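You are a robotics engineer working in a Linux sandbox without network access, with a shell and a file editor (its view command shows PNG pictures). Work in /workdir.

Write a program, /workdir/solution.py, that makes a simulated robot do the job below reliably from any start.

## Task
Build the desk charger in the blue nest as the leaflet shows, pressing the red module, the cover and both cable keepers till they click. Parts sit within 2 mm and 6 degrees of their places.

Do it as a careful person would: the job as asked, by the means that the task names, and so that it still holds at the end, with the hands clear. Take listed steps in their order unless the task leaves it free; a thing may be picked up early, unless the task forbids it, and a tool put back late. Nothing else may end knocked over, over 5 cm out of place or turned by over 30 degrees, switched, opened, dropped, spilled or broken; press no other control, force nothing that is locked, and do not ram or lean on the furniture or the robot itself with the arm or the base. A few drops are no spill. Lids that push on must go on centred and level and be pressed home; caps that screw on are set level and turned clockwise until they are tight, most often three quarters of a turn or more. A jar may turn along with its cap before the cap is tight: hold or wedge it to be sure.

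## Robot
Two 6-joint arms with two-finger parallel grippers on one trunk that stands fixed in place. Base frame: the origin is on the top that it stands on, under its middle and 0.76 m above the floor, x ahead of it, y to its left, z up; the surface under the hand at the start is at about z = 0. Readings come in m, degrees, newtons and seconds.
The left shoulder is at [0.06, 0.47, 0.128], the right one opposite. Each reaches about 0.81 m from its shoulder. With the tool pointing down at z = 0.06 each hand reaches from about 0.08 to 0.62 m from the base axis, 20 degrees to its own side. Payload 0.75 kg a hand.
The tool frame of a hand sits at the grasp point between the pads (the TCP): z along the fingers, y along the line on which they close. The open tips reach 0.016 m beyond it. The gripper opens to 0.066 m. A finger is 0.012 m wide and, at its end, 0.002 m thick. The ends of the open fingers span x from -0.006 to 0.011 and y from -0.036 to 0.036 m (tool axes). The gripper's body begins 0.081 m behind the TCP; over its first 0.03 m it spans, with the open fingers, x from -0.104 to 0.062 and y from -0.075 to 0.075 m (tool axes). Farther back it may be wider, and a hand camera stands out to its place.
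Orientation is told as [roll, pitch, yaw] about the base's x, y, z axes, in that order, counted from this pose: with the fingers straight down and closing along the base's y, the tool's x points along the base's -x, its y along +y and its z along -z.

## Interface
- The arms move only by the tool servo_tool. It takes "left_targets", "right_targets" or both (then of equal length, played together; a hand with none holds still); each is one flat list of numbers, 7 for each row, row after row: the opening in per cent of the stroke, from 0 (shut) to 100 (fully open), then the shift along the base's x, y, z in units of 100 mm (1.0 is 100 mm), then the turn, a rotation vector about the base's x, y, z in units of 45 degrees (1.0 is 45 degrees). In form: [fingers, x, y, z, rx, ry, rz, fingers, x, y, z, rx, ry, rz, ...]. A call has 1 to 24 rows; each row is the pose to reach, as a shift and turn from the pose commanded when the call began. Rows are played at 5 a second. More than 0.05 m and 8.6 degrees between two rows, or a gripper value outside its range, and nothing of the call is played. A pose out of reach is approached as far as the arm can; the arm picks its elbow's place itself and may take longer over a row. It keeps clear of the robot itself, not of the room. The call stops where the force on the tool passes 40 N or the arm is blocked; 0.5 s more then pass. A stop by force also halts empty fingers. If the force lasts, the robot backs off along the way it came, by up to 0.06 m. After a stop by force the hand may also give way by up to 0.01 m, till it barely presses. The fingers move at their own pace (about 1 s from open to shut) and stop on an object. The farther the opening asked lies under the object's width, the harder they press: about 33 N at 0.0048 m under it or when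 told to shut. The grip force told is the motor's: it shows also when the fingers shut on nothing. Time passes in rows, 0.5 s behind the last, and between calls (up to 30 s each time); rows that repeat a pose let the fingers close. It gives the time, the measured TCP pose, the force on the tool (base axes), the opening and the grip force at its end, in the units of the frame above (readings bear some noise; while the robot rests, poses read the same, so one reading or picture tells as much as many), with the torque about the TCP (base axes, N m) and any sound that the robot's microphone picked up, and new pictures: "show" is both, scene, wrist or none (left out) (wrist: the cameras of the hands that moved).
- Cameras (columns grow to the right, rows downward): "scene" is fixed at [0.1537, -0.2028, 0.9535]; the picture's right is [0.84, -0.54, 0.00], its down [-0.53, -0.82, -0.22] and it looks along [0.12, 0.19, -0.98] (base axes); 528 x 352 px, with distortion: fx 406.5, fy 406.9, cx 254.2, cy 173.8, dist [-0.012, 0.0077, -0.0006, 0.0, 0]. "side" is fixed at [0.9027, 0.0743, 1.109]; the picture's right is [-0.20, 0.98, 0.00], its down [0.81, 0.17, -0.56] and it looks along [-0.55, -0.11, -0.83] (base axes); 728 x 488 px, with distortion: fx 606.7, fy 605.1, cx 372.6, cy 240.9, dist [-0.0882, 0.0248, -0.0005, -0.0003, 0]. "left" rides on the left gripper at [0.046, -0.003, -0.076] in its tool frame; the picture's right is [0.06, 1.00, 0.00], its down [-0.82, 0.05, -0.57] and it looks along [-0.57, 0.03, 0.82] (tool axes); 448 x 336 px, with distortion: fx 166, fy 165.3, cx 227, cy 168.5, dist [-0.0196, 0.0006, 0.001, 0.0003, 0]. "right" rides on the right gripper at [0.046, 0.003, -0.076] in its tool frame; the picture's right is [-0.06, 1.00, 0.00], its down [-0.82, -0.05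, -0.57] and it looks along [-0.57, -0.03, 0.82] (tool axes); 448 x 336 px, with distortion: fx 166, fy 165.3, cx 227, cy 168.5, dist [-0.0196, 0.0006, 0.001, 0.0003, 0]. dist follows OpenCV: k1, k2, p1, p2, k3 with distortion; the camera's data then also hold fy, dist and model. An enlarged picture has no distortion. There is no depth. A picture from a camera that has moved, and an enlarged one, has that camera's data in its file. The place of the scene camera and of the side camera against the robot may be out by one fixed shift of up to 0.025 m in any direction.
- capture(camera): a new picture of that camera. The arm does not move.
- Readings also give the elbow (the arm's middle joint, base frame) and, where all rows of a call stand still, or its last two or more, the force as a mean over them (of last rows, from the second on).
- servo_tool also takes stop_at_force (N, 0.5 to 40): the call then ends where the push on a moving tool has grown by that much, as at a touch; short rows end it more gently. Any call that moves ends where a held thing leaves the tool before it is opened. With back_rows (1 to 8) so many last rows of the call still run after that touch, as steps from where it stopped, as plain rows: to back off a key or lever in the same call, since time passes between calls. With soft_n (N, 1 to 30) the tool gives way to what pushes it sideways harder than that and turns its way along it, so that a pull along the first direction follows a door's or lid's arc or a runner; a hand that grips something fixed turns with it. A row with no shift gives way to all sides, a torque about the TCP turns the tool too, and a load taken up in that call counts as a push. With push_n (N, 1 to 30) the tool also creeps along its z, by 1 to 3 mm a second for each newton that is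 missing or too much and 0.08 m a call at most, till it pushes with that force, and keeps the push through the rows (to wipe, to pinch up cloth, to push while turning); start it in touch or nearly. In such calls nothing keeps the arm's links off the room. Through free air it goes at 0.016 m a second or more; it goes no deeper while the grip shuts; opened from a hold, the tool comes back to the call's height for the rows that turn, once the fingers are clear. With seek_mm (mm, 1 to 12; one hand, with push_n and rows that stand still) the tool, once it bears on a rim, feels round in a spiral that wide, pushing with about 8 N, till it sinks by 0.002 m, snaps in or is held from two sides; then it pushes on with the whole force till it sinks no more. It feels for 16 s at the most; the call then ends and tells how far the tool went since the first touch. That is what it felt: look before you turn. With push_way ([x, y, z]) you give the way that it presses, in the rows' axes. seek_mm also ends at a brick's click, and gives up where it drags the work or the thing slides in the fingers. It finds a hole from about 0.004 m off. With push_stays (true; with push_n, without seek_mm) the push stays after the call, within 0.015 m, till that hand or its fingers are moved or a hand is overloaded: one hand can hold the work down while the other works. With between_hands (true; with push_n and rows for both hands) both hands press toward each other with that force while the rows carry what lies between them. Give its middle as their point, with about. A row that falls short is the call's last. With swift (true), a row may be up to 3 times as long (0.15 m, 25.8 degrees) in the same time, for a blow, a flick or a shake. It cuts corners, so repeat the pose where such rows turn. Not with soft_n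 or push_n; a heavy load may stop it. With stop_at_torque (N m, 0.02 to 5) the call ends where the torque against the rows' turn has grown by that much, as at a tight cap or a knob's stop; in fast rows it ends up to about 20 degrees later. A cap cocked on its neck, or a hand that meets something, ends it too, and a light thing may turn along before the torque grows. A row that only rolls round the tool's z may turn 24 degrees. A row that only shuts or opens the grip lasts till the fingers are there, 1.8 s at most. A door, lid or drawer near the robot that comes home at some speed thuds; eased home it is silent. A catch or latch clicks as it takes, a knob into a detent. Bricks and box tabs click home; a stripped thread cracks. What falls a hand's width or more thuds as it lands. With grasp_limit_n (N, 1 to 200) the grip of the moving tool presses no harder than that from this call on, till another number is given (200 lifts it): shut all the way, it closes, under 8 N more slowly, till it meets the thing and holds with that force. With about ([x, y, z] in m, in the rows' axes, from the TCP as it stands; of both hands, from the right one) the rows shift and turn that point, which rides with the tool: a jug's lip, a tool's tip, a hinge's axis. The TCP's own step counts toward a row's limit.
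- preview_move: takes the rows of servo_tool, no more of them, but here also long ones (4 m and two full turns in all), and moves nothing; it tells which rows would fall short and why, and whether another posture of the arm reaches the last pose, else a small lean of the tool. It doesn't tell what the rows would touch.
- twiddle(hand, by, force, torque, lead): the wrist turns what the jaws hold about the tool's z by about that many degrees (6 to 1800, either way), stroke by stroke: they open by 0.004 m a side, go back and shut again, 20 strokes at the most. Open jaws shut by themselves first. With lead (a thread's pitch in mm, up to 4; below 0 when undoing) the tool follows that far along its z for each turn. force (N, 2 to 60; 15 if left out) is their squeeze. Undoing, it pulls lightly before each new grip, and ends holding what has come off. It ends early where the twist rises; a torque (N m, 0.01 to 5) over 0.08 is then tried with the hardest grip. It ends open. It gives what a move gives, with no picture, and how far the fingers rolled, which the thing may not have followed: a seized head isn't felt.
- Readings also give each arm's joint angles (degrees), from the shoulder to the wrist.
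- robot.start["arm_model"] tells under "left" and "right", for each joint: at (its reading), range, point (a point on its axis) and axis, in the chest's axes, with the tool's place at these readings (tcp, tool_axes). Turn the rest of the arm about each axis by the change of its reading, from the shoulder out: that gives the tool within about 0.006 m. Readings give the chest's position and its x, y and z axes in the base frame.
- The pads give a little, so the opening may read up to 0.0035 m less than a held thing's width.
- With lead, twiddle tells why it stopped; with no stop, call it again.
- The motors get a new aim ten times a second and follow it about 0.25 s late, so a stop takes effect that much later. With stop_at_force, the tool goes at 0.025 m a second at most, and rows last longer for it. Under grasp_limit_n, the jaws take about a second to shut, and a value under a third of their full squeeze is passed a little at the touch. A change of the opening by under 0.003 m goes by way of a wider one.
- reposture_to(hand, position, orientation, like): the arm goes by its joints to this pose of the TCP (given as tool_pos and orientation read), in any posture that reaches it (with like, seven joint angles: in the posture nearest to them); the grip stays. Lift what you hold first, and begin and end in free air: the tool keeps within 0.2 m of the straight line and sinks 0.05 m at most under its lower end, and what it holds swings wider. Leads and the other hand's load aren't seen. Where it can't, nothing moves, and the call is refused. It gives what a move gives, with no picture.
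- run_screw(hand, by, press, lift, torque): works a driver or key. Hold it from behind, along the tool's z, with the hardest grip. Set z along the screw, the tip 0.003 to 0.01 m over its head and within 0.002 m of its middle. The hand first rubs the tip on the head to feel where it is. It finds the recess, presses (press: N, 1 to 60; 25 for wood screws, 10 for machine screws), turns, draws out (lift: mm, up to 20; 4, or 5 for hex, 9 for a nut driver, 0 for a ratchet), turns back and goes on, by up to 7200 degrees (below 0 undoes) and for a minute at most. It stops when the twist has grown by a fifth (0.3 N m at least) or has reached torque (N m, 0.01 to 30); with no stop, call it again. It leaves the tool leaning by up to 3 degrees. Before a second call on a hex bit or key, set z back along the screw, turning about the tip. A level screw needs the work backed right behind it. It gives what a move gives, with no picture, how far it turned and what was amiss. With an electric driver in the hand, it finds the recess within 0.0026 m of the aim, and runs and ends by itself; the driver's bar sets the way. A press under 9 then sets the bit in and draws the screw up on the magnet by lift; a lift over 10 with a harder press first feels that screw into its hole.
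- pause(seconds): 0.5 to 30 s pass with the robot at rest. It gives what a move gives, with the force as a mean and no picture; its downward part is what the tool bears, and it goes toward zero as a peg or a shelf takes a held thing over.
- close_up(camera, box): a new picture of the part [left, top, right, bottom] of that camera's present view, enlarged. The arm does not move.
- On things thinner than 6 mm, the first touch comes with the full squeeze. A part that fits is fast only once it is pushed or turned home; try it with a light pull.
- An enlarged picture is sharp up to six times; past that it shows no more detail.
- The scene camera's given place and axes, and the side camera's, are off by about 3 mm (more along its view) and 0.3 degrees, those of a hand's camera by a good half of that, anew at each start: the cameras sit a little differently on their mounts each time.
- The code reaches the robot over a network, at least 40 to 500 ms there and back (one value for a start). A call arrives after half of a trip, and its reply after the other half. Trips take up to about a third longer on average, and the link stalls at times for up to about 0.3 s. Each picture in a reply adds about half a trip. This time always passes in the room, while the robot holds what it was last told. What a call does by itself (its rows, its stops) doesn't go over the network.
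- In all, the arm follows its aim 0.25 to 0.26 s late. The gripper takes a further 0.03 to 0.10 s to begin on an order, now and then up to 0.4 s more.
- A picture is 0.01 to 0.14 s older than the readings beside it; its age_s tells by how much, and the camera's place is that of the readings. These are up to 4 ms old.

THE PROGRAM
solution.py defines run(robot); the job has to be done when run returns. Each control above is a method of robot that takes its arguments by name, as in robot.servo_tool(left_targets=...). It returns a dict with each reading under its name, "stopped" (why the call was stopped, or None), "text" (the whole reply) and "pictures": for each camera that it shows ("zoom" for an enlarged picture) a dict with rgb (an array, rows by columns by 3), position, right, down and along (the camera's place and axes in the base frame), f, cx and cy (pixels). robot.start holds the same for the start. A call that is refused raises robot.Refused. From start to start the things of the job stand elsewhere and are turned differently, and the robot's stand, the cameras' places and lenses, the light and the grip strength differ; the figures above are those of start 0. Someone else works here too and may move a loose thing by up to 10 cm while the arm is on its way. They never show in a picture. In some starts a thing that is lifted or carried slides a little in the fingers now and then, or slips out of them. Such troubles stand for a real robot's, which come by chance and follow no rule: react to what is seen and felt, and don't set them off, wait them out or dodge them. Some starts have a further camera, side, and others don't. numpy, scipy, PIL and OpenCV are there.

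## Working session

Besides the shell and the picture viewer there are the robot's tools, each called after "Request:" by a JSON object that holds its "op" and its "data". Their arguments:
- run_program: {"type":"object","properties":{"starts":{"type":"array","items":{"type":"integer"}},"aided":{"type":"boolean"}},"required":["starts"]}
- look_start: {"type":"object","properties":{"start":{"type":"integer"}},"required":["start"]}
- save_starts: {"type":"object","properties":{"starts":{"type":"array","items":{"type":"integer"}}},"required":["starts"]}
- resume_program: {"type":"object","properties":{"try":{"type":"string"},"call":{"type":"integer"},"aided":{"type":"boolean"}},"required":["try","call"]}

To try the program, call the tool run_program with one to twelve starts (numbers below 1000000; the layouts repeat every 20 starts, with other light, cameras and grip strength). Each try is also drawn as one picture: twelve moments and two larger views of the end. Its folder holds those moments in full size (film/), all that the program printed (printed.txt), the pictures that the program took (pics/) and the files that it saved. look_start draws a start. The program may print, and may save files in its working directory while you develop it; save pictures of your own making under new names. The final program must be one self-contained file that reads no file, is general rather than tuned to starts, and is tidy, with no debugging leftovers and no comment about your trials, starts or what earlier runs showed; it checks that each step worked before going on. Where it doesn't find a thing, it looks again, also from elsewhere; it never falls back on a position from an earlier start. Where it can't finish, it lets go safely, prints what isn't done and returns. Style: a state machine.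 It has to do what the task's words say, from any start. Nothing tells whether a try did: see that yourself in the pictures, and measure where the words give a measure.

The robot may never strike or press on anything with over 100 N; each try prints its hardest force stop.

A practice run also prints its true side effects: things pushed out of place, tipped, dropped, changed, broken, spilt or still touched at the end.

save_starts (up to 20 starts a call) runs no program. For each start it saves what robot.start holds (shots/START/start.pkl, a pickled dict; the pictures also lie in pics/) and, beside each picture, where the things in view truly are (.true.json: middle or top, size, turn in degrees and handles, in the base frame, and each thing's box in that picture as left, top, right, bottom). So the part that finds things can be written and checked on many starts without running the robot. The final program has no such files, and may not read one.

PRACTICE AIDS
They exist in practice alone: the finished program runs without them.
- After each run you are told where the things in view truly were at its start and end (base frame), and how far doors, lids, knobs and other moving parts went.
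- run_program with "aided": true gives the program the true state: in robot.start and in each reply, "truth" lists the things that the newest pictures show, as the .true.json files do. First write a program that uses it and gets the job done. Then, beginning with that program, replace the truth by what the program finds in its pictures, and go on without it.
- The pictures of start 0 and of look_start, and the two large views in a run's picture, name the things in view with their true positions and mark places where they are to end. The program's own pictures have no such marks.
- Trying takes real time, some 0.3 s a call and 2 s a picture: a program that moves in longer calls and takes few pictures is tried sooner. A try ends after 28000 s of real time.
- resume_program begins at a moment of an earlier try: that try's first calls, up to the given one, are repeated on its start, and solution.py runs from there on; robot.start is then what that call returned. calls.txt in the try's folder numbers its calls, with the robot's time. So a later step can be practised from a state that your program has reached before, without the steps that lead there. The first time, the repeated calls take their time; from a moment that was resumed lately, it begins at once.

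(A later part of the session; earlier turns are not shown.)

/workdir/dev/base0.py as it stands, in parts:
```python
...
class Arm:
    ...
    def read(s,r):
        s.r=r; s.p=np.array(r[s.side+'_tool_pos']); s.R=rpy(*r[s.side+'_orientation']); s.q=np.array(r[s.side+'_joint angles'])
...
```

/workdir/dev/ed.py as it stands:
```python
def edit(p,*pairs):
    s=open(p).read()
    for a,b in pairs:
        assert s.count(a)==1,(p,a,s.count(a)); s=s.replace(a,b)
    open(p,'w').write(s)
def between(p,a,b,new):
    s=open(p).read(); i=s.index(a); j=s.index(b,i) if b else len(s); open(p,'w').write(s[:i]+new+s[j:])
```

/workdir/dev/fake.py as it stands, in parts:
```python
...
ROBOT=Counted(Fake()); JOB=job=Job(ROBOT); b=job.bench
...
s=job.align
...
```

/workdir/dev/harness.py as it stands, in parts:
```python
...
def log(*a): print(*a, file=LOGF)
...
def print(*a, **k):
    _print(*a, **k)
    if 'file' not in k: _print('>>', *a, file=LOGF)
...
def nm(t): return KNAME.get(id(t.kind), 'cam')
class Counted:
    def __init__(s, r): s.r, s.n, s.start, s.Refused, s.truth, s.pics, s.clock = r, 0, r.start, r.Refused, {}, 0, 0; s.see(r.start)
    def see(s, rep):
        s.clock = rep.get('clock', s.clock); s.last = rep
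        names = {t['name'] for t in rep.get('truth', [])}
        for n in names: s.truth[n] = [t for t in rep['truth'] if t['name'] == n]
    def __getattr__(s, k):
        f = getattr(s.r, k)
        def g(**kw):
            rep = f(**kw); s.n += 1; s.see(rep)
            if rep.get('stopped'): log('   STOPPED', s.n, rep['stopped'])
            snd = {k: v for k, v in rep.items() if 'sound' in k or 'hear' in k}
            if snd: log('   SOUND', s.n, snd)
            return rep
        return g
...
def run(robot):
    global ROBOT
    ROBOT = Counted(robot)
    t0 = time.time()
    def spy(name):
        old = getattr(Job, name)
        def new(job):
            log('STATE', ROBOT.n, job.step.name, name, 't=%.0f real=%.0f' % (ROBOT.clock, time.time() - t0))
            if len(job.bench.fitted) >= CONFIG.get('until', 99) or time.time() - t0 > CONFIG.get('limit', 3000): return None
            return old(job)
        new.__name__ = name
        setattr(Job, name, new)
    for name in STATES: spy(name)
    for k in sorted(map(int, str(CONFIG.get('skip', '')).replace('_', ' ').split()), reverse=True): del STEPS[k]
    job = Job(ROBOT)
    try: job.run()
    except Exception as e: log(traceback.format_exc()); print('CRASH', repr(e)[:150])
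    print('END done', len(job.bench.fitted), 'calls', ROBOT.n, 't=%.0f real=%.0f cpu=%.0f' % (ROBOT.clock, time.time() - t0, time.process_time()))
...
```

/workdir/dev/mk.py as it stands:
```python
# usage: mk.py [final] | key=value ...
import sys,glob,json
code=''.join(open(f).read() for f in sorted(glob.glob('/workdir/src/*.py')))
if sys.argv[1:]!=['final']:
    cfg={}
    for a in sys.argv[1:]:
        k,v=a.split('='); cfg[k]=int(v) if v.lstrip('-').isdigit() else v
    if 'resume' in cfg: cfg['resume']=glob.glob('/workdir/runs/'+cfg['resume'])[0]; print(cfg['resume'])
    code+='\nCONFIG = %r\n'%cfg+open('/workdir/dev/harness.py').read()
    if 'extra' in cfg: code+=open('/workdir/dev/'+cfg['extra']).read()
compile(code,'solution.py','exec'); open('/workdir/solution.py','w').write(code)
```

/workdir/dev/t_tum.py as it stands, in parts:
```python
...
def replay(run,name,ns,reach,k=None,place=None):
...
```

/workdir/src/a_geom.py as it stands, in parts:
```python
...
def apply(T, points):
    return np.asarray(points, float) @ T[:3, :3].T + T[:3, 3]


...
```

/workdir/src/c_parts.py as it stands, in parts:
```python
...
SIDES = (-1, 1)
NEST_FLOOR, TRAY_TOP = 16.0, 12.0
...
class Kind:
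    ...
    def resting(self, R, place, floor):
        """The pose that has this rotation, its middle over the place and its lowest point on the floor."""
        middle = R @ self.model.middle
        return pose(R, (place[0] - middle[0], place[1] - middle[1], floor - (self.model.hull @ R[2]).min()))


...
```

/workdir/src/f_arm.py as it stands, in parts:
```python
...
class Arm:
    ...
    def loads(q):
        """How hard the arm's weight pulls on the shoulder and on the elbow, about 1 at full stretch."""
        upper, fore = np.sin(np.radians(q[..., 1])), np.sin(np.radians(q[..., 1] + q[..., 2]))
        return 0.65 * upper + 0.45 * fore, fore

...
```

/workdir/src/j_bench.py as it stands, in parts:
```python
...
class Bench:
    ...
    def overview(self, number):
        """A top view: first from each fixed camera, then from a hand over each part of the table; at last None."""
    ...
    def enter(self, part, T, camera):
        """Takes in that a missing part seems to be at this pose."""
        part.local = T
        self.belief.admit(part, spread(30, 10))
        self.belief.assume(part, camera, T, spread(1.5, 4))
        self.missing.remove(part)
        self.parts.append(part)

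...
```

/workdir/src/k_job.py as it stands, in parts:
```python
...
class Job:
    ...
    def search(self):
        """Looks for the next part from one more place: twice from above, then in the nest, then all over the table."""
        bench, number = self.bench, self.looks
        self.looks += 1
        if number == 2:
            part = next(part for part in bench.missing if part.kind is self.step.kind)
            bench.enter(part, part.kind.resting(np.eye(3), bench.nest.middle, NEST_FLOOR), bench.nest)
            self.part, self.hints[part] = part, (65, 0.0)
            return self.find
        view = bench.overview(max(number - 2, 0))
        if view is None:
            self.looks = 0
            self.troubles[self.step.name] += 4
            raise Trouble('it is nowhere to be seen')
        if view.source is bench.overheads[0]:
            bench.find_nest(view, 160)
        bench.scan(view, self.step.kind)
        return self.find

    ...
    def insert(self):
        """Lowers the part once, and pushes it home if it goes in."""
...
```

```bash
cd /workdir; export OMP_NUM_THREADS=1 OPENBLAS_NUM_THREADS=1; python - <<'EOF'
import sys; sys.path.insert(0,'/workdir/dev')
from ed import edit
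edit('/workdir/src/k_job.py',
('''        """Looks for the next part from one more place: twice from above, then in the nest, then all over the table."""
''','''        """Looks for the next part once more: twice from above, in each half of the nest, then from other places."""
'''),
('''        if number == 2:
''','''        if number in (2, 3):
'''),
('''            bench.enter(part, part.kind.resting(np.eye(3), bench.nest.middle, NEST_FLOOR), bench.nest)
            self.part, self.hints[part] = part, (65, 0.0)
''','''            half = apply(bench.nest.pose, 35 * SIDES[number - 2] * X)
            bench.enter(part, part.kind.resting(np.eye(3), half, NEST_FLOOR), bench.nest)
            self.part, self.hints[part] = part, (48, 0.0)
'''),
('''bench.overview(max(number - 2, 0))''','''bench.overview(max(number - 3, 0))'''))
edit('/workdir/dev/harness.py',
('''            rep = f(**kw); s.n += 1; s.see(rep)
''','''            rep = f(**kw); s.n += 1; s.see(rep); record((k, kw, rep))
'''),
('''class Counted:
''','''import zlib
REC = open('rec.bin', 'wb')
def record(x):
    try: pickle.dump(zlib.compress(pickle.dumps(x), 1), REC); REC.flush()
    except Exception as e: log('REC', repr(e))
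class Counted:
'''),
('''    ROBOT = Counted(robot)
''','''    ROBOT = Counted(robot); record(dict(robot.start))
'''))
EOF
cat > dev/replay.py <<'EOF'
# replay.py run srcdir|file : runs code against a recorded try and tells where its calls first differ
import sys,glob,pickle,zlib,os,time,numpy as np
run,src=sys.argv[1:3]
f=open('/workdir/runs/%s/rec.bin'%run,'rb')
def nxt(): return pickle.loads(zlib.decompress(pickle.load(f)))
code=open(src).read() if src.endswith('.py') else ''.join(open(p).read() for p in sorted(glob.glob(src+'/*.py')))
class Stop(BaseException): pass
class R:
    class Refused(Exception): pass
    start=nxt(); n=0; worst=0
    def __getattr__(s,k):
        def g(**kw):
            k0,kw0,rep=nxt(); s.n+=1
            try:
                assert k==k0 and kw.keys()==kw0.keys()
                d=max([0]+[np.abs(np.subtract(kw[a],kw0[a])).max() for a in kw if not isinstance(kw[a],str)])
            except Exception: d=9
            s.worst=max(s.worst,d)
            if d>2e-2: print('differs at',s.n,k,k0,d); raise Stop
            return rep
        return g
G={}; exec(compile(code,'s','exec'),G); r=R(); t=time.time()
try: G['run'](r)
except Stop: pass
print(run,src,'calls',r.n,'worst',r.worst,'%.0fs'%(time.time()-t))
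EOF
python dev/mk.py limit=6000; python dev/lint.py; for n in 0 4 7 8; do python dev/fake.py $n 2>&1 | tail -2; done
cat > /tmp/eq.py <<'EOF'
import glob,numpy as np
def load(d):
    G={}; exec(''.join(open(p).read() for p in sorted(glob.glob(d+'/*.py'))),G); return G
A,B=load('/workdir/bak/src_k'),load('/workdir/src')
for k,a in A.items():
    if isinstance(a,A['Kind']):
        b=B[k]; bad=[f for f in 'point along normals crease convex sides length fillet skin skin_normal skin_colour grid hull'.split() if not np.array_equal(getattr(a.model,f),getattr(b.model,f))]
        bad+=[f for f in 'rests stands twins flips anchors contrast'.split() if not np.array_equal(getattr(a,f),getattr(b,f))]+['faces']*(a.faces!=b.faces)
        if a.faces: bad+=[f for f in 'poses widths costs'.split() if not np.array_equal(getattr(A['grasps_of'](a),f),getattr(B['grasps_of'](b),f))]
        print(k,bad or 'same',end='; ')
EOF
python /tmp/eq.py
```

```text
never read: ['__call__', '_']
no doc: ['nest_solids', 'cooler_solids', 'module_solids', 'keeper_solids', 'block_kind', 'fitted', 'sighted', '__call__', 'cheapest', 'judged', 'penalties']
lines 2731 >120: 0 >125: 0 >130: 0 max 120
  File "<string>", line 2566, in insert
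Trouble: it has shifted in the fingers
  File "<string>", line 2566, in insert
Trouble: it has shifted in the fingers
  File "<string>", line 2566, in insert
Trouble: it has shifted in the fingers
  File "<string>", line 2566, in insert
Trouble: it has shifted in the fingers
NEST same; TRAY same; HOUSING same; BOARD same; GUIDE same; COOLER same; MODULE same; INLET same; ORANGE_PORT same; BLUE_PORT same; COVER same; KEEPER same; 
```

Request:
{"op": "run_program", "data": {"starts": [1012,1013,1014,1015,1016,1017,1018,1019,1020,1021,1022,1023], "aided": false}}

```text
start 1012: the program ran to its end; ended at 1212 s after 525 calls; force stops 0; side effects: none; picture: runs/034_start1012/film.png
truly, at the start (base frame, m): assembly nest middle [0.21, -0.009, 0.011], turned -96.0 degrees; lower housing middle [0.457, 0.09, 0.02], turned -90.0 degrees; main board middle [0.455, -0.15, 0.022], turned -90.0 degrees; mains inlet middle [0.371, 0.136, 0.023], turned 75.0 degrees; blue port block middle [0.512, -0.133, 0.011], turned -45.0 degrees; orange port block middle [0.24, 0.147, 0.011], turned -109.0 degrees; cooling block middle [0.213, -0.224, 0.005], turned -162.0 degrees; light guide middle [0.185, 0.116, 0.016], turned -114.0 degrees; control module middle [0.2, -0.15, 0.003], turned 127.0 degrees; top cover middle [0.457, -0.038, 0.018], turned -90.0 degrees; cable keeper middle [0.364, -0.069, 0.02], turned 180.0 degrees; cable keeper middle [0.279, -0.12, 0.007], turned -21.0 degrees; closing jig middle [0.33, 0.22, 0.021], turned -90.0 degrees; screwed charger board middle [0.475, 0.22, 0.02], turned -80.0 degrees; kit tray middle [0.395, -0.022, 0.006], turned -90.0 degrees; fitted charger board middle [0.291, 0.334, 0.01], turned -50.0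 degrees
truly, at the end (base frame, m): assembly nest middle [0.21, -0.009, 0.011], turned -96.0 degrees; lower housing middle [0.211, -0.009, 0.026], turned 84.0 degrees; main board middle [0.211, -0.009, 0.033], turned 84.0 degrees; mains inlet middle [0.205, -0.057, 0.033], turned 83.0 degrees; blue port block middle [0.203, 0.041, 0.033], turned 83.0 degrees; orange port block middle [0.229, 0.038, 0.033], turned 83.0 degrees; cooling block middle [0.211, -0.01, 0.033], turned -97.0 degrees; light guide middle [0.21, 0.018, 0.036], turned 65.0 degrees; control module middle [0.212, 0.004, 0.035], turned -97.0 degrees; top cover middle [0.211, -0.009, 0.042], turned 83.0 degrees; cable keeper middle [0.207, -0.04, 0.057], turned 83.0 degrees; cable keeper middle [0.21, -0.017, 0.057], turned -97.0 degrees; usb test plug middle [0.203, 0.525, 0.004], turned -90.0 degrees; fitted charger board middle [0.267, 0.436, 0.01], turned -105.0 degrees; electric screwdriver middle [0.268, -0.47, 0.02], turned -33.0 degrees; charger middle [0.278, 0.433, 0.01], turned -105.0 degrees
truly, parts that move: feeder side door turns from 0 (shut) to 110 (open) degrees: 0 at the start, 0 to 0 on the way, 0 at the end; direction switch slides from 0 (shut) to 12 (open) mm: 0 at the start, 0 to 0 on the way, 0 at the end
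The charger is built.
END done 11 calls 525 t=1211 real=2184 cpu=146

start 1013: the program ran to its end; ended at 1064 s after 522 calls; force stops 0; side effects: none; picture: runs/034_start1013/film.png
truly, at the start (base frame, m): assembly nest middle [0.23, 0.089, 0.011], turned -92.0 degrees; lower housing middle [0.457, 0.19, 0.02], turned -90.0 degrees; main board middle [0.455, -0.05, 0.022], turned -90.0 degrees; mains inlet middle [0.334, 0.084, 0.023], turned -92.0 degrees; blue port block middle [0.223, -0.059, 0.011], turned -101.0 degrees; orange port block middle [0.384, -0.014, 0.023], turned 99.0 degrees; cooling block middle [0.267, -0.07, 0.005], turned 163.0 degrees; light guide middle [0.327, -0.042, 0.024], turned 39.0 degrees; control module middle [0.269, 0.221, 0.003], turned -40.0 degrees; top cover middle [0.457, 0.062, 0.018], turned -90.0 degrees; cable keeper middle [0.319, 0.136, 0.02], turned -59.0 degrees; cable keeper middle [0.316, -0.111, 0.011], turned 151.0 degrees; closing jig middle [0.33, 0.32, 0.021], turned -90.0 degrees; screwed charger board middle [0.475, 0.32, 0.02], turned -80.0 degrees; feeder side door middle [0.445, -0.359, 0.271], turned to 0.0 degrees (shut 0.0, open 110.0); torn foam tray middle [0.446, -0.194, 0.01], turned -105.0 degrees
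truly, at the end (base frame, m): assembly nest middle [0.23, 0.089, 0.011], turned -92.0 degrees; lower housing middle [0.23, 0.089, 0.026], turned 88.0 degrees; main board middle [0.23, 0.089, 0.033], turned 89.0 degrees; mains inlet middle [0.229, 0.041, 0.033], turned 88.0 degrees; blue port block middle [0.218, 0.139, 0.033], turned 89.0 degrees; orange port block middle [0.244, 0.138, 0.033], turned 89.0 degrees; cooling block middle [0.23, 0.088, 0.033], turned -92.0 degrees; light guide middle [0.227, 0.116, 0.036], turned -27.0 degrees; control module middle [0.23, 0.102, 0.035], turned -91.0 degrees; top cover middle [0.23, 0.089, 0.042], turned 89.0 degrees; cable keeper middle [0.229, 0.057, 0.057], turned 88.0 degrees; cable keeper middle [0.23, 0.081, 0.057], turned -91.0 degrees; electric screwdriver middle [0.268, -0.37, 0.02], turned -33.0 degrees; fitted charger board middle [0.291, 0.434, 0.01], turned -50.0 degrees; fitted charger board middle [0.267, 0.536, 0.01], turned -105.0 degrees; usb test plug middle [0.203, 0.625, 0.004], turned -90.0 degrees
truly, parts that move: feeder side door turns from 0 (shut) to 110 (open) degrees: 0 at the start, 0 to 0 on the way, 0 at the end; direction switch slides from 0 (shut) to 12 (open) mm: 0 at the start, 0 to 0 on the way, 0 at the end
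mains inlet: the fingers did not close on it as planned
The charger is built.
END done 11 calls 522 t=1064 real=2209 cpu=154

start 1014: the program ran to its end; ended at 1262 s after 556 calls; force stops 0; side effects: none; picture: runs/034_start1014/film.png
truly, at the start (base frame, m): assembly nest middle [0.175, -0.053, 0.011], turned -106.0 degrees; lower housing middle [0.457, 0.14, 0.02], turned -90.0 degrees; main board middle [0.503, -0.095, 0.02], turned 91.0 degrees; mains inlet middle [0.223, 0.091, 0.011], turned 179.0 degrees; blue port block middle [0.322, 0.129, 0.023], turned 176.0 degrees; orange port block middle [0.283, 0.145, 0.011], turned -93.0 degrees; cooling block middle [0.507, 0.091, 0.009], turned -180.0 degrees; light guide middle [0.519, -0.029, 0.016], turned 147.0 degrees; control module middle [0.349, 0.214, 0.003], turned 160.0 degrees; top cover middle [0.457, 0.012, 0.018], turned -90.0 degrees; cable keeper middle [0.348, -0.158, 0.011], turned 180.0 degrees; cable keeper middle [0.364, 0.139, 0.02], turned -105.0 degrees; closing jig middle [0.33, 0.27, 0.021], turned -90.0 degrees; screwed charger board middle [0.475, 0.27, 0.02], turned -80.0 degrees; torn foam tray middle [0.446, -0.244, 0.01], turned -105.0 degrees; kit tray middle [0.395, 0.028, 0.006], turned -90.0 degrees
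truly, at the end (base frame, m): assembly nest middle [0.175, -0.053, 0.011], turned -106.0 degrees; lower housing middle [0.175, -0.053, 0.026], turned 74.0 degrees; main board middle [0.175, -0.053, 0.033], turned 74.0 degrees; mains inlet middle [0.162, -0.1, 0.033], turned 74.0 degrees; blue port block middle [0.176, -0.002, 0.033], turned 74.0 degrees; orange port block middle [0.201, -0.01, 0.033], turned 74.0 degrees; cooling block middle [0.175, -0.054, 0.033], turned -106.0 degrees; light guide middle [0.179, -0.027, 0.036], turned -54.0 degrees; control module middle [0.179, -0.041, 0.035], turned 74.0 degrees; top cover middle [0.175, -0.053, 0.042], turned 74.0 degrees; cable keeper middle [0.173, -0.061, 0.057], turned 75.0 degrees; cable keeper middle [0.166, -0.084, 0.057], turned 74.0 degrees; electric screwdriver middle [0.268, -0.42, 0.02], turned -33.0 degrees; usb test plug middle [0.203, 0.575, 0.004], turned -90.0 degrees; fitted charger board middle [0.267, 0.486, 0.01], turned -105.0 degrees; fitted charger board middle [0.291, 0.384, 0.01], turned -50.0 degrees
truly, parts that move: feeder side door turns from 0 (shut) to 110 (open) degrees: 0 at the start, 0 to 0 on the way, 0 at the end; direction switch slides from 0 (shut) to 12 (open) mm: 0 at the start, 0 to 0 on the way, 0 at the end
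The charger is built.
END done 11 calls 556 t=1262 real=2482 cpu=174

start 1015: the program ran to its end; ended at 1105 s after 567 calls; force stops 0; side effects: none; picture: runs/034_start1015/film.png
truly, at the start (base frame, m): assembly nest middle [0.187, -0.093, 0.011], turned -118.0 degrees; lower housing middle [0.457, 0.09, 0.02], turned -90.0 degrees; main board middle [0.343, -0.123, 0.023], turned 83.0 degrees; mains inlet middle [0.273, 0.039, 0.011], turned -101.0 degrees; blue port block middle [0.516, 0.035, 0.011], turned 178.0 degrees; orange port block middle [0.467, -0.143, 0.022], turned -38.0 degrees; cooling block middle [0.179, 0.087, 0.005], turned 63.0 degrees; light guide middle [0.51, 0.215, 0.016], turned 82.0 degrees; control module middle [0.417, 0.229, 0.003], turned 147.0 degrees; top cover middle [0.457, -0.038, 0.018], turned -90.0 degrees; cable keeper middle [0.389, 0.17, 0.007], turned 68.0 degrees; cable keeper middle [0.252, 0.149, 0.008], turned 117.0 degrees; closing jig middle [0.33, 0.22, 0.021], turned -90.0 degrees; kit tray middle [0.395, -0.022, 0.006], turned -90.0 degrees; screwed charger board middle [0.475, 0.22, 0.02], turned -80.0 degrees; torn foam tray middle [0.446, -0.294, 0.01], turned -105.0 degrees
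truly, at the end (base frame, m): assembly nest middle [0.187, -0.093, 0.011], turned -118.0 degrees; lower housing middle [0.187, -0.093, 0.026], turned 62.0 degrees; main board middle [0.186, -0.093, 0.033], turned 61.0 degrees; mains inlet middle [0.164, -0.136, 0.033], turned 62.0 degrees; blue port block middle [0.198, -0.044, 0.033], turned 62.0 degrees; orange port block middle [0.221, -0.056, 0.033], turned 62.0 degrees; cooling block middle [0.186, -0.094, 0.033], turned -119.0 degrees; light guide middle [0.196, -0.068, 0.036], turned 54.0 degrees; control module middle [0.193, -0.082, 0.035], turned -119.0 degrees; top cover middle [0.187, -0.093, 0.042], turned 62.0 degrees; cable keeper middle [0.183, -0.1, 0.057], turned 62.0 degrees; cable keeper middle [0.172, -0.121, 0.057], turned 62.0 degrees; usb test plug middle [0.203, 0.525, 0.004], turned -90.0 degrees; electric screwdriver middle [0.268, -0.47, 0.02], turned -33.0 degrees; fitted charger board middle [0.267, 0.436, 0.01], turned -105.0 degrees; charger middle [0.278, 0.433, 0.01], turned -105.0 degrees
truly, parts that move: feeder side door turns from 0 (shut) to 110 (open) degrees: 0 at the start, 0 to 0 on the way, 0 at the end
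The charger is built.
END done 11 calls 567 t=1105 real=2171 cpu=148

start 1016: the program ran to its end; ended at 922 s after 499 calls; force stops 0; side effects: none; picture: runs/034_start1016/film.png
truly, at the start (base frame, m): assembly nest middle [0.175, -0.026, 0.011], turned -96.0 degrees; lower housing middle [0.457, 0.09, 0.02], turned -90.0 degrees; main board middle [0.288, 0.006, 0.021], turned 47.0 degrees; mains inlet middle [0.342, -0.112, 0.023], turned 54.0 degrees; blue port block middle [0.277, -0.173, 0.011], turned 3.0 degrees; orange port block middle [0.397, -0.007, 0.023], turned 93.0 degrees; cooling block middle [0.206, -0.148, 0.005], turned -71.0 degrees; light guide middle [0.215, 0.097, 0.016], turned -84.0 degrees; control module middle [0.256, 0.119, 0.003], turned 5.0 degrees; top cover middle [0.457, -0.038, 0.018], turned -90.0 degrees; cable keeper middle [0.26, -0.257, 0.008], turned -27.0 degrees; cable keeper middle [0.299, 0.144, 0.02], turned 101.0 degrees; feeder side door middle [0.445, -0.459, 0.271], turned to 0.0 degrees (shut 0.0, open 110.0); kit tray middle [0.395, -0.022, 0.006], turned -90.0 degrees; torn foam tray middle [0.446, -0.294, 0.01], turned -105.0 degrees; electric screwdriver middle [0.268, -0.47, 0.02], turned -33.0 degrees
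truly, at the end (base frame, m): assembly nest middle [0.175, -0.026, 0.011], turned -96.0 degrees; lower housing middle [0.175, -0.027, 0.026], turned 84.0 degrees; main board middle [0.175, -0.027, 0.033], turned 84.0 degrees; mains inlet middle [0.169, -0.075, 0.033], turned 84.0 degrees; blue port block middle [0.167, 0.023, 0.033], turned 84.0 degrees; orange port block middle [0.193, 0.02, 0.033], turned 84.0 degrees; cooling block middle [0.175, -0.028, 0.033], turned -96.0 degrees; light guide middle [0.173, 0.001, 0.036], turned 78.0 degrees; control module middle [0.176, -0.014, 0.035], turned -96.0 degrees; top cover middle [0.175, -0.027, 0.042], turned 84.0 degrees; cable keeper middle [0.174, -0.035, 0.057], turned 84.0 degrees; cable keeper middle [0.171, -0.059, 0.057], turned 84.0 degrees; usb test plug middle [0.203, 0.525, 0.004], turned -90.0 degrees; electric screwdriver middle [0.268, -0.47, 0.02], turned -33.0 degrees
truly, parts that move: feeder side door turns from 0 (shut) to 110 (open) degrees: 0 at the start, 0 to 0 on the way, 0 at the end; counter reset button slides from 0 (shut) to 3 (open) mm: -0 at the start, -0 to -0 on the way, -0 at the end; direction switch slides from 0 (shut) to 12 (open) mm: 0 at the start, 0 to 0 on the way, 0 at the end
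The charger is built.
END done 11 calls 499 t=922 real=1999 cpu=146

start 1017: the program ran to its end; ended at 1090 s after 489 calls; force stops 0; side effects: none; picture: runs/034_start1017/film.png
truly, at the start (base frame, m): assembly nest middle [0.17, -0.055, 0.011], turned -96.0 degrees; lower housing middle [0.457, 0.04, 0.02], turned -90.0 degrees; main board middle [0.47, -0.22, 0.023], turned 169.0 degrees; mains inlet middle [0.283, -0.262, 0.011], turned 14.0 degrees; blue port block middle [0.332, 0.095, 0.023], turned -100.0 degrees; orange port block middle [0.216, -0.194, 0.011], turned -109.0 degrees; cooling block middle [0.264, -0.14, 0.005], turned 79.0 degrees; light guide middle [0.392, 0.12, 0.016], turned -27.0 degrees; control module middle [0.26, 0.024, 0.003], turned 50.0 degrees; top cover middle [0.457, -0.088, 0.018], turned -90.0 degrees; cable keeper middle [0.261, -0.206, 0.008], turned 54.0 degrees; cable keeper middle [0.377, -0.077, 0.02], turned 51.0 degrees; feeder side door middle [0.445, -0.509, 0.271], turned to 0.0 degrees (shut 0.0, open 110.0); charger shell middle [0.473, 0.49, 0.014], turned -85.0 degrees; charger shell middle [0.473, 0.435, 0.014], turned -91.0 degrees; charger tester middle [0.295, 0.6, 0.05], turned -90.0 degrees
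truly, at the end (base frame, m): assembly nest middle [0.17, -0.055, 0.011], turned -96.0 degrees; lower housing middle [0.171, -0.055, 0.026], turned 84.0 degrees; main board middle [0.171, -0.055, 0.033], turned 84.0 degrees; mains inlet middle [0.166, -0.103, 0.033], turned 84.0 degrees; blue port block middle [0.163, -0.005, 0.033], turned 84.0 degrees; orange port block middle [0.189, -0.007, 0.033], turned 84.0 degrees; cooling block middle [0.171, -0.056, 0.033], turned -96.0 degrees; light guide middle [0.17, -0.028, 0.036], turned -1.0 degrees; control module middle [0.172, -0.042, 0.035], turned -96.0 degrees; top cover middle [0.171, -0.055, 0.042], turned 84.0 degrees; cable keeper middle [0.17, -0.063, 0.057], turned -96.0 degrees; cable keeper middle [0.167, -0.086, 0.057], turned 84.0 degrees; usb test plug middle [0.203, 0.475, 0.004], turned -90.0 degrees; fitted charger board middle [0.267, 0.386, 0.01], turned -105.0 degrees; tester power button middle [0.244, 0.525, 0.027], slid to -0.0 (shut 0.0, open 0.003); charger middle [0.278, 0.383, 0.01], turned -105.0 degrees
truly, parts that move: feeder side door turns from 0 (shut) to 110 (open) degrees: 0 at the start, 0 to 0 on the way, 0 at the end; tester power button slides from 0 (shut) to 3 (open) mm: -0 at the start, -0 to -0 on the way, -0 at the end
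The charger is built.
END done 11 calls 489 t=1090 real=1991 cpu=136

start 1018: the program ran to its end; ended at 1499 s after 751 calls; force stops 0; side effects: none; picture: runs/034_start1018/film.png
truly, at the start (base frame, m): assembly nest middle [0.18, 0.058, 0.011], turned -158.0 degrees; lower housing middle [0.457, 0.19, 0.02], turned -90.0 degrees; main board middle [0.455, -0.05, 0.022], turned -90.0 degrees; mains inlet middle [0.33, -0.009, 0.023], turned 152.0 degrees; blue port block middle [0.389, 0.273, 0.009], turned 22.0 degrees; orange port block middle [0.285, -0.119, 0.009], turned -33.0 degrees; cooling block middle [0.517, 0.014, 0.005], turned 29.0 degrees; light guide middle [0.38, 0.126, 0.026], turned -92.0 degrees; control module middle [0.242, -0.059, 0.003], turned -71.0 degrees; top cover middle [0.457, 0.062, 0.018], turned -90.0 degrees; cable keeper middle [0.191, 0.199, 0.008], turned -45.0 degrees; cable keeper middle [0.287, -0.168, 0.008], turned -11.0 degrees; kit tray middle [0.395, 0.078, 0.006], turned -90.0 degrees; closing jig middle [0.33, 0.32, 0.021], turned -90.0 degrees; screwed charger board middle [0.475, 0.32, 0.02], turned -80.0 degrees; feeder side door middle [0.445, -0.359, 0.271], turned to 0.0 degrees (shut 0.0, open 110.0)
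truly, at the end (base frame, m): assembly nest middle [0.18, 0.058, 0.011], turned -158.0 degrees; lower housing middle [0.179, 0.057, 0.026], turned 22.0 degrees; main board middle [0.179, 0.057, 0.033], turned 22.0 degrees; mains inlet middle [0.134, 0.039, 0.033], turned 21.0 degrees; blue port block middle [0.22, 0.087, 0.033], turned 22.0 degrees; orange port block middle [0.229, 0.063, 0.033], turned 22.0 degrees; cooling block middle [0.179, 0.057, 0.033], turned -158.0 degrees; light guide middle [0.203, 0.071, 0.036], turned 6.0 degrees; control module middle [0.192, 0.062, 0.035], turned -158.0 degrees; top cover middle [0.179, 0.057, 0.042], turned 22.0 degrees; cable keeper middle [0.172, 0.054, 0.057], turned 22.0 degrees; cable keeper middle [0.15, 0.045, 0.057], turned 22.0 degrees; electric screwdriver middle [0.268, -0.37, 0.02], turned -33.0 degrees
truly, parts that move: feeder side door turns from 0 (shut) to 110 (open) degrees: 0 at the start, 0 to 0 on the way, 0 at the end; counter reset button slides from 0 (shut) to 3 (open) mm: -0 at the start, -0 to -0 on the way, -0 at the end
cooling block: it is no longer where it was seen
The charger is built.
END done 11 calls 751 t=1499 real=2802 cpu=223

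start 1019: the program ran to its end; ended at 951 s after 479 calls; force stops 0; side effects: none; picture: runs/034_start1019/film.png
truly, at the start (base frame, m): assembly nest middle [0.202, 0.098, 0.011], turned -111.0 degrees; lower housing middle [0.457, 0.09, 0.02], turned -90.0 degrees; main board middle [0.455, -0.15, 0.022], turned -90.0 degrees; mains inlet middle [0.4, 0.134, 0.023], turned 158.0 degrees; blue port block middle [0.241, -0.1, 0.011], turned -3.0 degrees; orange port block middle [0.366, -0.005, 0.023], turned -149.0 degrees; cooling block middle [0.182, -0.075, 0.005], turned -165.0 degrees; light guide middle [0.513, -0.055, 0.016], turned 82.0 degrees; control module middle [0.233, -0.162, 0.003], turned -17.0 degrees; top cover middle [0.457, -0.038, 0.018], turned -90.0 degrees; cable keeper middle [0.326, -0.13, 0.02], turned -15.0 degrees; cable keeper middle [0.517, 0.041, 0.008], turned 77.0 degrees; kit tray middle [0.395, -0.022, 0.006], turned -90.0 degrees; closing jig middle [0.33, 0.22, 0.021], turned -90.0 degrees; screwed charger board middle [0.475, 0.22, 0.02], turned -80.0 degrees; leaflet middle [0.645, -0.052, 0.133], turned -90.0 degrees
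truly, at the end (base frame, m): assembly nest middle [0.202, 0.098, 0.011], turned -111.0 degrees; lower housing middle [0.203, 0.098, 0.026], turned -111.0 degrees; main board middle [0.203, 0.097, 0.033], turned -111.0 degrees; mains inlet middle [0.22, 0.144, 0.033], turned -110.0 degrees; blue port block middle [0.198, 0.048, 0.033], turned -110.0 degrees; orange port block middle [0.174, 0.057, 0.033], turned -110.0 degrees; cooling block middle [0.203, 0.098, 0.033], turned 69.0 degrees; light guide middle [0.197, 0.07, 0.036], turned -176.0 degrees; control module middle [0.198, 0.085, 0.035], turned 69.0 degrees; top cover middle [0.203, 0.098, 0.042], turned -110.0 degrees; cable keeper middle [0.214, 0.128, 0.057], turned 70.0 degrees; cable keeper middle [0.206, 0.105, 0.057], turned -110.0 degrees; usb test plug middle [0.203, 0.525, 0.004], turned -90.0 degrees; fitted charger board middle [0.267, 0.436, 0.01], turned -105.0 degrees; charger middle [0.278, 0.433, 0.01], turned -105.0 degrees; electric screwdriver middle [0.268, -0.47, 0.02], turned -33.0 degrees
truly, parts that move: feeder side door turns from 0 (shut) to 110 (open) degrees: 0 at the start, 0 to 0 on the way, 0 at the end
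The charger is built.
END done 11 calls 479 t=951 real=2020 cpu=134

start 1020: the program ran to its end; ended at 1175 s after 540 calls; force stops 0; side effects: none; picture: runs/034_start1020/film.png
truly, at the start (base frame, m): assembly nest middle [0.19, -0.075, 0.011], turned -76.0 degrees; lower housing middle [0.46, 0.158, 0.021], turned 179.0 degrees; main board middle [0.517, -0.119, 0.018], turned -81.0 degrees; mains inlet middle [0.254, 0.15, 0.011], turned 110.0 degrees; blue port block middle [0.517, -0.065, 0.009], turned 6.0 degrees; orange port block middle [0.362, 0.066, 0.023], turned 162.0 degrees; cooling block middle [0.379, -0.142, 0.021], turned -90.0 degrees; light guide middle [0.277, 0.058, 0.016], turned 4.0 degrees; control module middle [0.202, 0.063, 0.003], turned -66.0 degrees; top cover middle [0.277, -0.224, 0.013], turned 178.0 degrees; cable keeper middle [0.445, -0.027, 0.02], turned -50.0 degrees; cable keeper middle [0.348, -0.014, 0.02], turned 127.0 degrees; kit tray middle [0.395, -0.022, 0.006], turned -90.0 degrees; feeder side door middle [0.445, -0.459, 0.271], turned to 0.0 degrees (shut 0.0, open 110.0); closing jig middle [0.33, 0.22, 0.021], turned -90.0 degrees; screwed charger board middle [0.475, 0.22, 0.02], turned -80.0 degrees
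truly, at the end (base frame, m): assembly nest middle [0.19, -0.074, 0.011], turned -76.0 degrees; lower housing middle [0.19, -0.075, 0.026], turned -75.0 degrees; main board middle [0.191, -0.075, 0.033], turned -75.0 degrees; mains inlet middle [0.178, -0.027, 0.033], turned -75.0 degrees; blue port block middle [0.215, -0.118, 0.033], turned -76.0 degrees; orange port block middle [0.19, -0.125, 0.033], turned -75.0 degrees; cooling block middle [0.19, -0.074, 0.033], turned 104.0 degrees; light guide middle [0.201, -0.1, 0.036], turned -125.0 degrees; control module middle [0.194, -0.087, 0.035], turned 105.0 degrees; top cover middle [0.19, -0.075, 0.042], turned -76.0 degrees; cable keeper middle [0.182, -0.044, 0.057], turned -75.0 degrees; cable keeper middle [0.188, -0.067, 0.057], turned 105.0 degrees; usb test plug middle [0.203, 0.525, 0.004], turned -90.0 degrees; charger middle [0.278, 0.433, 0.01], turned -105.0 degrees; fitted charger board middle [0.291, 0.334, 0.01], turned -50.0 degrees; electric screwdriver middle [0.268, -0.47, 0.02], turned -33.0 degrees
truly, parts that move: feeder side door turns from 0 (shut) to 110 (open) degrees: 0 at the start, 0 to 0 on the way, 0 at the end; direction switch slides from 0 (shut) to 12 (open) mm: 0 at the start, 0 to 0 on the way, 0 at the end
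The charger is built.
END done 11 calls 540 t=1175 real=2135 cpu=151

start 1021: the program ran to its end; ended at 1165 s after 633 calls; force stops 0; side effects: none; picture: runs/034_start1021/film.png
truly, at the start (base frame, m): assembly nest middle [0.226, -0.028, 0.011], turned -85.0 degrees; lower housing middle [0.457, 0.09, 0.02], turned -90.0 degrees; main board middle [0.455, -0.15, 0.022], turned -90.0 degrees; mains inlet middle [0.515, 0.114, 0.011], turned -129.0 degrees; blue port block middle [0.507, -0.143, 0.011], turned 176.0 degrees; orange port block middle [0.206, -0.152, 0.011], turned -100.0 degrees; cooling block middle [0.275, -0.185, 0.005], turned -129.0 degrees; light guide middle [0.19, 0.098, 0.016], turned -177.0 degrees; control module middle [0.261, 0.133, 0.003], turned 7.0 degrees; top cover middle [0.457, -0.038, 0.018], turned -90.0 degrees; cable keeper middle [0.327, 0.021, 0.02], turned 179.0 degrees; cable keeper middle [0.369, -0.129, 0.02], turned -87.0 degrees; torn foam tray middle [0.446, -0.294, 0.01], turned -105.0 degrees; closing jig middle [0.33, 0.22, 0.021], turned -90.0 degrees; feeder side door middle [0.445, -0.459, 0.271], turned to 0.0 degrees (shut 0.0, open 110.0); kit tray middle [0.395, -0.022, 0.006], turned -90.0 degrees
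truly, at the end (base frame, m): assembly nest middle [0.226, -0.028, 0.011], turned -85.0 degrees; lower housing middle [0.226, -0.027, 0.026], turned -86.0 degrees; main board middle [0.226, -0.027, 0.033], turned -85.0 degrees; mains inlet middle [0.222, 0.021, 0.033], turned -85.0 degrees; blue port block middle [0.243, -0.075, 0.033], turned -85.0 degrees; orange port block middle [0.217, -0.077, 0.033], turned -85.0 degrees; cooling block middle [0.226, -0.026, 0.033], turned 95.0 degrees; light guide middle [0.232, -0.053, 0.036], turned -175.0 degrees; control module middle [0.227, -0.04, 0.035], turned 95.0 degrees; top cover middle [0.226, -0.027, 0.042], turned -85.0 degrees; cable keeper middle [0.225, -0.019, 0.057], turned -85.0 degrees; cable keeper middle [0.223, 0.005, 0.057], turned 95.0 degrees; usb test plug middle [0.203, 0.525, 0.004], turned -90.0 degrees; charger middle [0.278, 0.433, 0.01], turned -105.0 degrees; electric screwdriver middle [0.268, -0.47, 0.02], turned -33.0 degrees; tester power button middle [0.244, 0.575, 0.027], slid to -0.0 (shut 0.0, open 0.003)
truly, parts that move: feeder side door turns from 0 (shut) to 110 (open) degrees: 0 at the start, 0 to 0 on the way, 0 at the end; tester power button slides from 0 (shut) to 3 (open) mm: -0 at the start, -0 to -0 on the way, -0 at the end
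light guide: it is not in the fingers as it should be
light guide: it is not in the fingers as it should be
light guide: it is not in the fingers as it should be
The charger is built.
END done 11 calls 633 t=1165 real=2264 cpu=158

start 1022: the program ran to its end; ended at 872 s after 466 calls; force stops 0; side effects: none; picture: runs/034_start1022/film.png
truly, at the start (base frame, m): assembly nest middle [0.19, -0.014, 0.011], turned -95.0 degrees; lower housing middle [0.42, 0.107, 0.022], turned -104.0 degrees; main board middle [0.426, -0.16, 0.023], turned -38.0 degrees; mains inlet middle [0.247, 0.112, 0.011], turned -165.0 degrees; blue port block middle [0.316, 0.051, 0.023], turned -9.0 degrees; orange port block middle [0.334, -0.099, 0.023], turned -91.0 degrees; cooling block middle [0.297, -0.211, 0.005], turned -98.0 degrees; light guide middle [0.209, 0.125, 0.016], turned -65.0 degrees; control module middle [0.325, 0.098, 0.018], turned -90.0 degrees; top cover middle [0.457, -0.038, 0.018], turned -90.0 degrees; cable keeper middle [0.494, 0.103, 0.02], turned 88.0 degrees; cable keeper middle [0.395, -0.014, 0.02], turned 84.0 degrees; kit tray middle [0.395, -0.022, 0.006], turned -90.0 degrees; torn foam tray middle [0.446, -0.294, 0.01], turned -105.0 degrees; closing jig middle [0.33, 0.22, 0.021], turned -90.0 degrees; feeder side door middle [0.445, -0.459, 0.271], turned to 0.0 degrees (shut 0.0, open 110.0)
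truly, at the end (base frame, m): assembly nest middle [0.19, -0.014, 0.011], turned -95.0 degrees; lower housing middle [0.19, -0.014, 0.026], turned 85.0 degrees; main board middle [0.19, -0.014, 0.033], turned 85.0 degrees; mains inlet middle [0.186, -0.062, 0.033], turned 85.0 degrees; blue port block middle [0.182, 0.036, 0.033], turned 85.0 degrees; orange port block middle [0.208, 0.034, 0.033], turned 85.0 degrees; cooling block middle [0.19, -0.015, 0.033], turned -95.0 degrees; light guide middle [0.189, 0.014, 0.036], turned -55.0 degrees; control module middle [0.191, -0.001, 0.035], turned -95.0 degrees; top cover middle [0.19, -0.014, 0.042], turned 85.0 degrees; cable keeper middle [0.19, -0.022, 0.057], turned 85.0 degrees; cable keeper middle [0.188, -0.046, 0.057], turned -94.0 degrees; usb test plug middle [0.203, 0.525, 0.004], turned -90.0 degrees; electric screwdriver middle [0.268, -0.47, 0.02], turned -33.0 degrees; fitted charger board middle [0.267, 0.436, 0.01], turned -105.0 degrees; charger middle [0.278, 0.433, 0.01], turned -105.0 degrees
truly, parts that move: feeder side door turns from 0 (shut) to 110 (open) degrees: 0 at the start, 0 to 0 on the way, 0 at the end; direction switch slides from 0 (shut) to 12 (open) mm: 0 at the start, 0 to 0 on the way, 0 at the end
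The charger is built.
END done 11 calls 466 t=872 real=1759 cpu=128

start 1023: the program ran to its end; ended at 1027 s after 495 calls; force stops 0; side effects: none; picture: runs/034_start1023/film.png
truly, at the start (base frame, m): assembly nest middle [0.17, -0.093, 0.011], turned 160.0 degrees; lower housing middle [0.457, -0.01, 0.02], turned -90.0 degrees; main board middle [0.455, -0.25, 0.022], turned -90.0 degrees; mains inlet middle [0.437, 0.086, 0.011], turned -178.0 degrees; blue port block middle [0.384, -0.232, 0.023], turned 130.0 degrees; orange port block middle [0.371, -0.272, 0.023], turned 117.0 degrees; cooling block middle [0.521, 0.049, 0.005], turned -2.0 degrees; light guide middle [0.22, -0.257, 0.016], turned -73.0 degrees; control module middle [0.325, -0.002, 0.018], turned -90.0 degrees; top cover middle [0.457, -0.138, 0.018], turned -90.0 degrees; cable keeper middle [0.512, -0.251, 0.007], turned 164.0 degrees; cable keeper middle [0.262, -0.271, 0.008], turned -48.0 degrees; closing jig middle [0.33, 0.12, 0.021], turned -90.0 degrees; screwed charger board middle [0.475, 0.12, 0.02], turned -80.0 degrees; kit tray middle [0.395, -0.122, 0.006], turned -90.0 degrees; fitted charger board middle [0.291, 0.234, 0.01], turned -50.0 degrees
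truly, at the end (base frame, m): assembly nest middle [0.17, -0.093, 0.011], turned 160.0 degrees; lower housing middle [0.171, -0.093, 0.026], turned 160.0 degrees; main board middle [0.171, -0.093, 0.033], turned 160.0 degrees; mains inlet middle [0.217, -0.11, 0.033], turned 161.0 degrees; blue port block middle [0.121, -0.089, 0.033], turned 160.0 degrees; orange port block middle [0.13, -0.065, 0.033], turned 161.0 degrees; cooling block middle [0.172, -0.093, 0.033], turned 160.0 degrees; light guide middle [0.144, -0.088, 0.036], turned 171.0 degrees; control module middle [0.158, -0.088, 0.035], turned -21.0 degrees; top cover middle [0.171, -0.093, 0.042], turned 161.0 degrees; cable keeper middle [0.178, -0.096, 0.057], turned 161.0 degrees; cable keeper middle [0.201, -0.104, 0.057], turned -20.0 degrees; usb test plug middle [0.203, 0.425, 0.004], turned -90.0 degrees; tester power button middle [0.244, 0.475, 0.027], slid to -0.0 (shut 0.0, open 0.003); test button middle [0.244, 0.522, 0.027], slid to -0.0 (shut 0.0, open 0.003); fitted charger board middle [0.267, 0.336, 0.01], turned -105.0 degrees
truly, parts that move: tester power button slides from 0 (shut) to 3 (open) mm: -0 at the start, -0 to -0 on the way, -0 at the end; test button slides from 0 (shut) to 3 (open) mm: -0 at the start, -0 to -0 on the way, -0 at the end
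The charger is built.
END done 11 calls 495 t=1027 real=1847 cpu=135
```

```bash
cd /workdir; ls runs | grep -c 034_; python dev/lint.py | tail -1; for d in runs/034_*; do echo "$d snaps=$(grep -c 'SOUND.*snap' $d/log.txt) other=$(grep SOUND $d/log.txt | grep -vc snap) stops=$(grep -c STOPPED $d/log.txt) picks=$(grep -c 'STATE.* pick ' $d/log.txt) inserts=$(grep -c 'STATE.* insert ' $d/log.txt) press=$(grep -c 'STATE.* press ' $d/log.txt) search=$(grep -c 'STATE.* search ' $d/log.txt) recover=$(grep -c 'STATE.* recover ' $d/log.txt) rec=$(du -m $d/rec.bin 2>/dev/null| cut -f1)"; done
```

```text
12
lines 2731 >120: 0 >125: 0 >130: 0 max 120
runs/034_start1012 snaps=4 other=0 stops=0 picks=15 inserts=16 press=0 search=0 recover=0 rec=38
runs/034_start1013 snaps=4 other=0 stops=0 picks=13 inserts=14 press=0 search=1 recover=1 rec=43
runs/034_start1014 snaps=4 other=0 stops=0 picks=15 inserts=14 press=0 search=2 recover=0 rec=45
runs/034_start1015 snaps=4 other=0 stops=0 picks=16 inserts=14 press=0 search=0 recover=0 rec=40
runs/034_start1016 snaps=4 other=0 stops=0 picks=13 inserts=20 press=0 search=0 recover=0 rec=39
runs/034_start1017 snaps=4 other=0 stops=0 picks=12 inserts=16 press=1 search=1 recover=0 rec=38
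runs/034_start1018 snaps=4 other=0 stops=0 picks=24 inserts=15 press=0 search=0 recover=1 rec=53
runs/034_start1019 snaps=4 other=0 stops=0 picks=13 inserts=14 press=0 search=0 recover=0 rec=37
runs/034_start1020 snaps=4 other=0 stops=0 picks=15 inserts=13 press=0 search=0 recover=0 rec=38
runs/034_start1021 snaps=4 other=0 stops=0 picks=17 inserts=18 press=0 search=0 recover=3 rec=51
runs/034_start1022 snaps=4 other=0 stops=0 picks=12 inserts=13 press=0 search=0 recover=0 rec=35
runs/034_start1023 snaps=4 other=0 stops=0 picks=14 inserts=14 press=0 search=0 recover=0 rec=39
```

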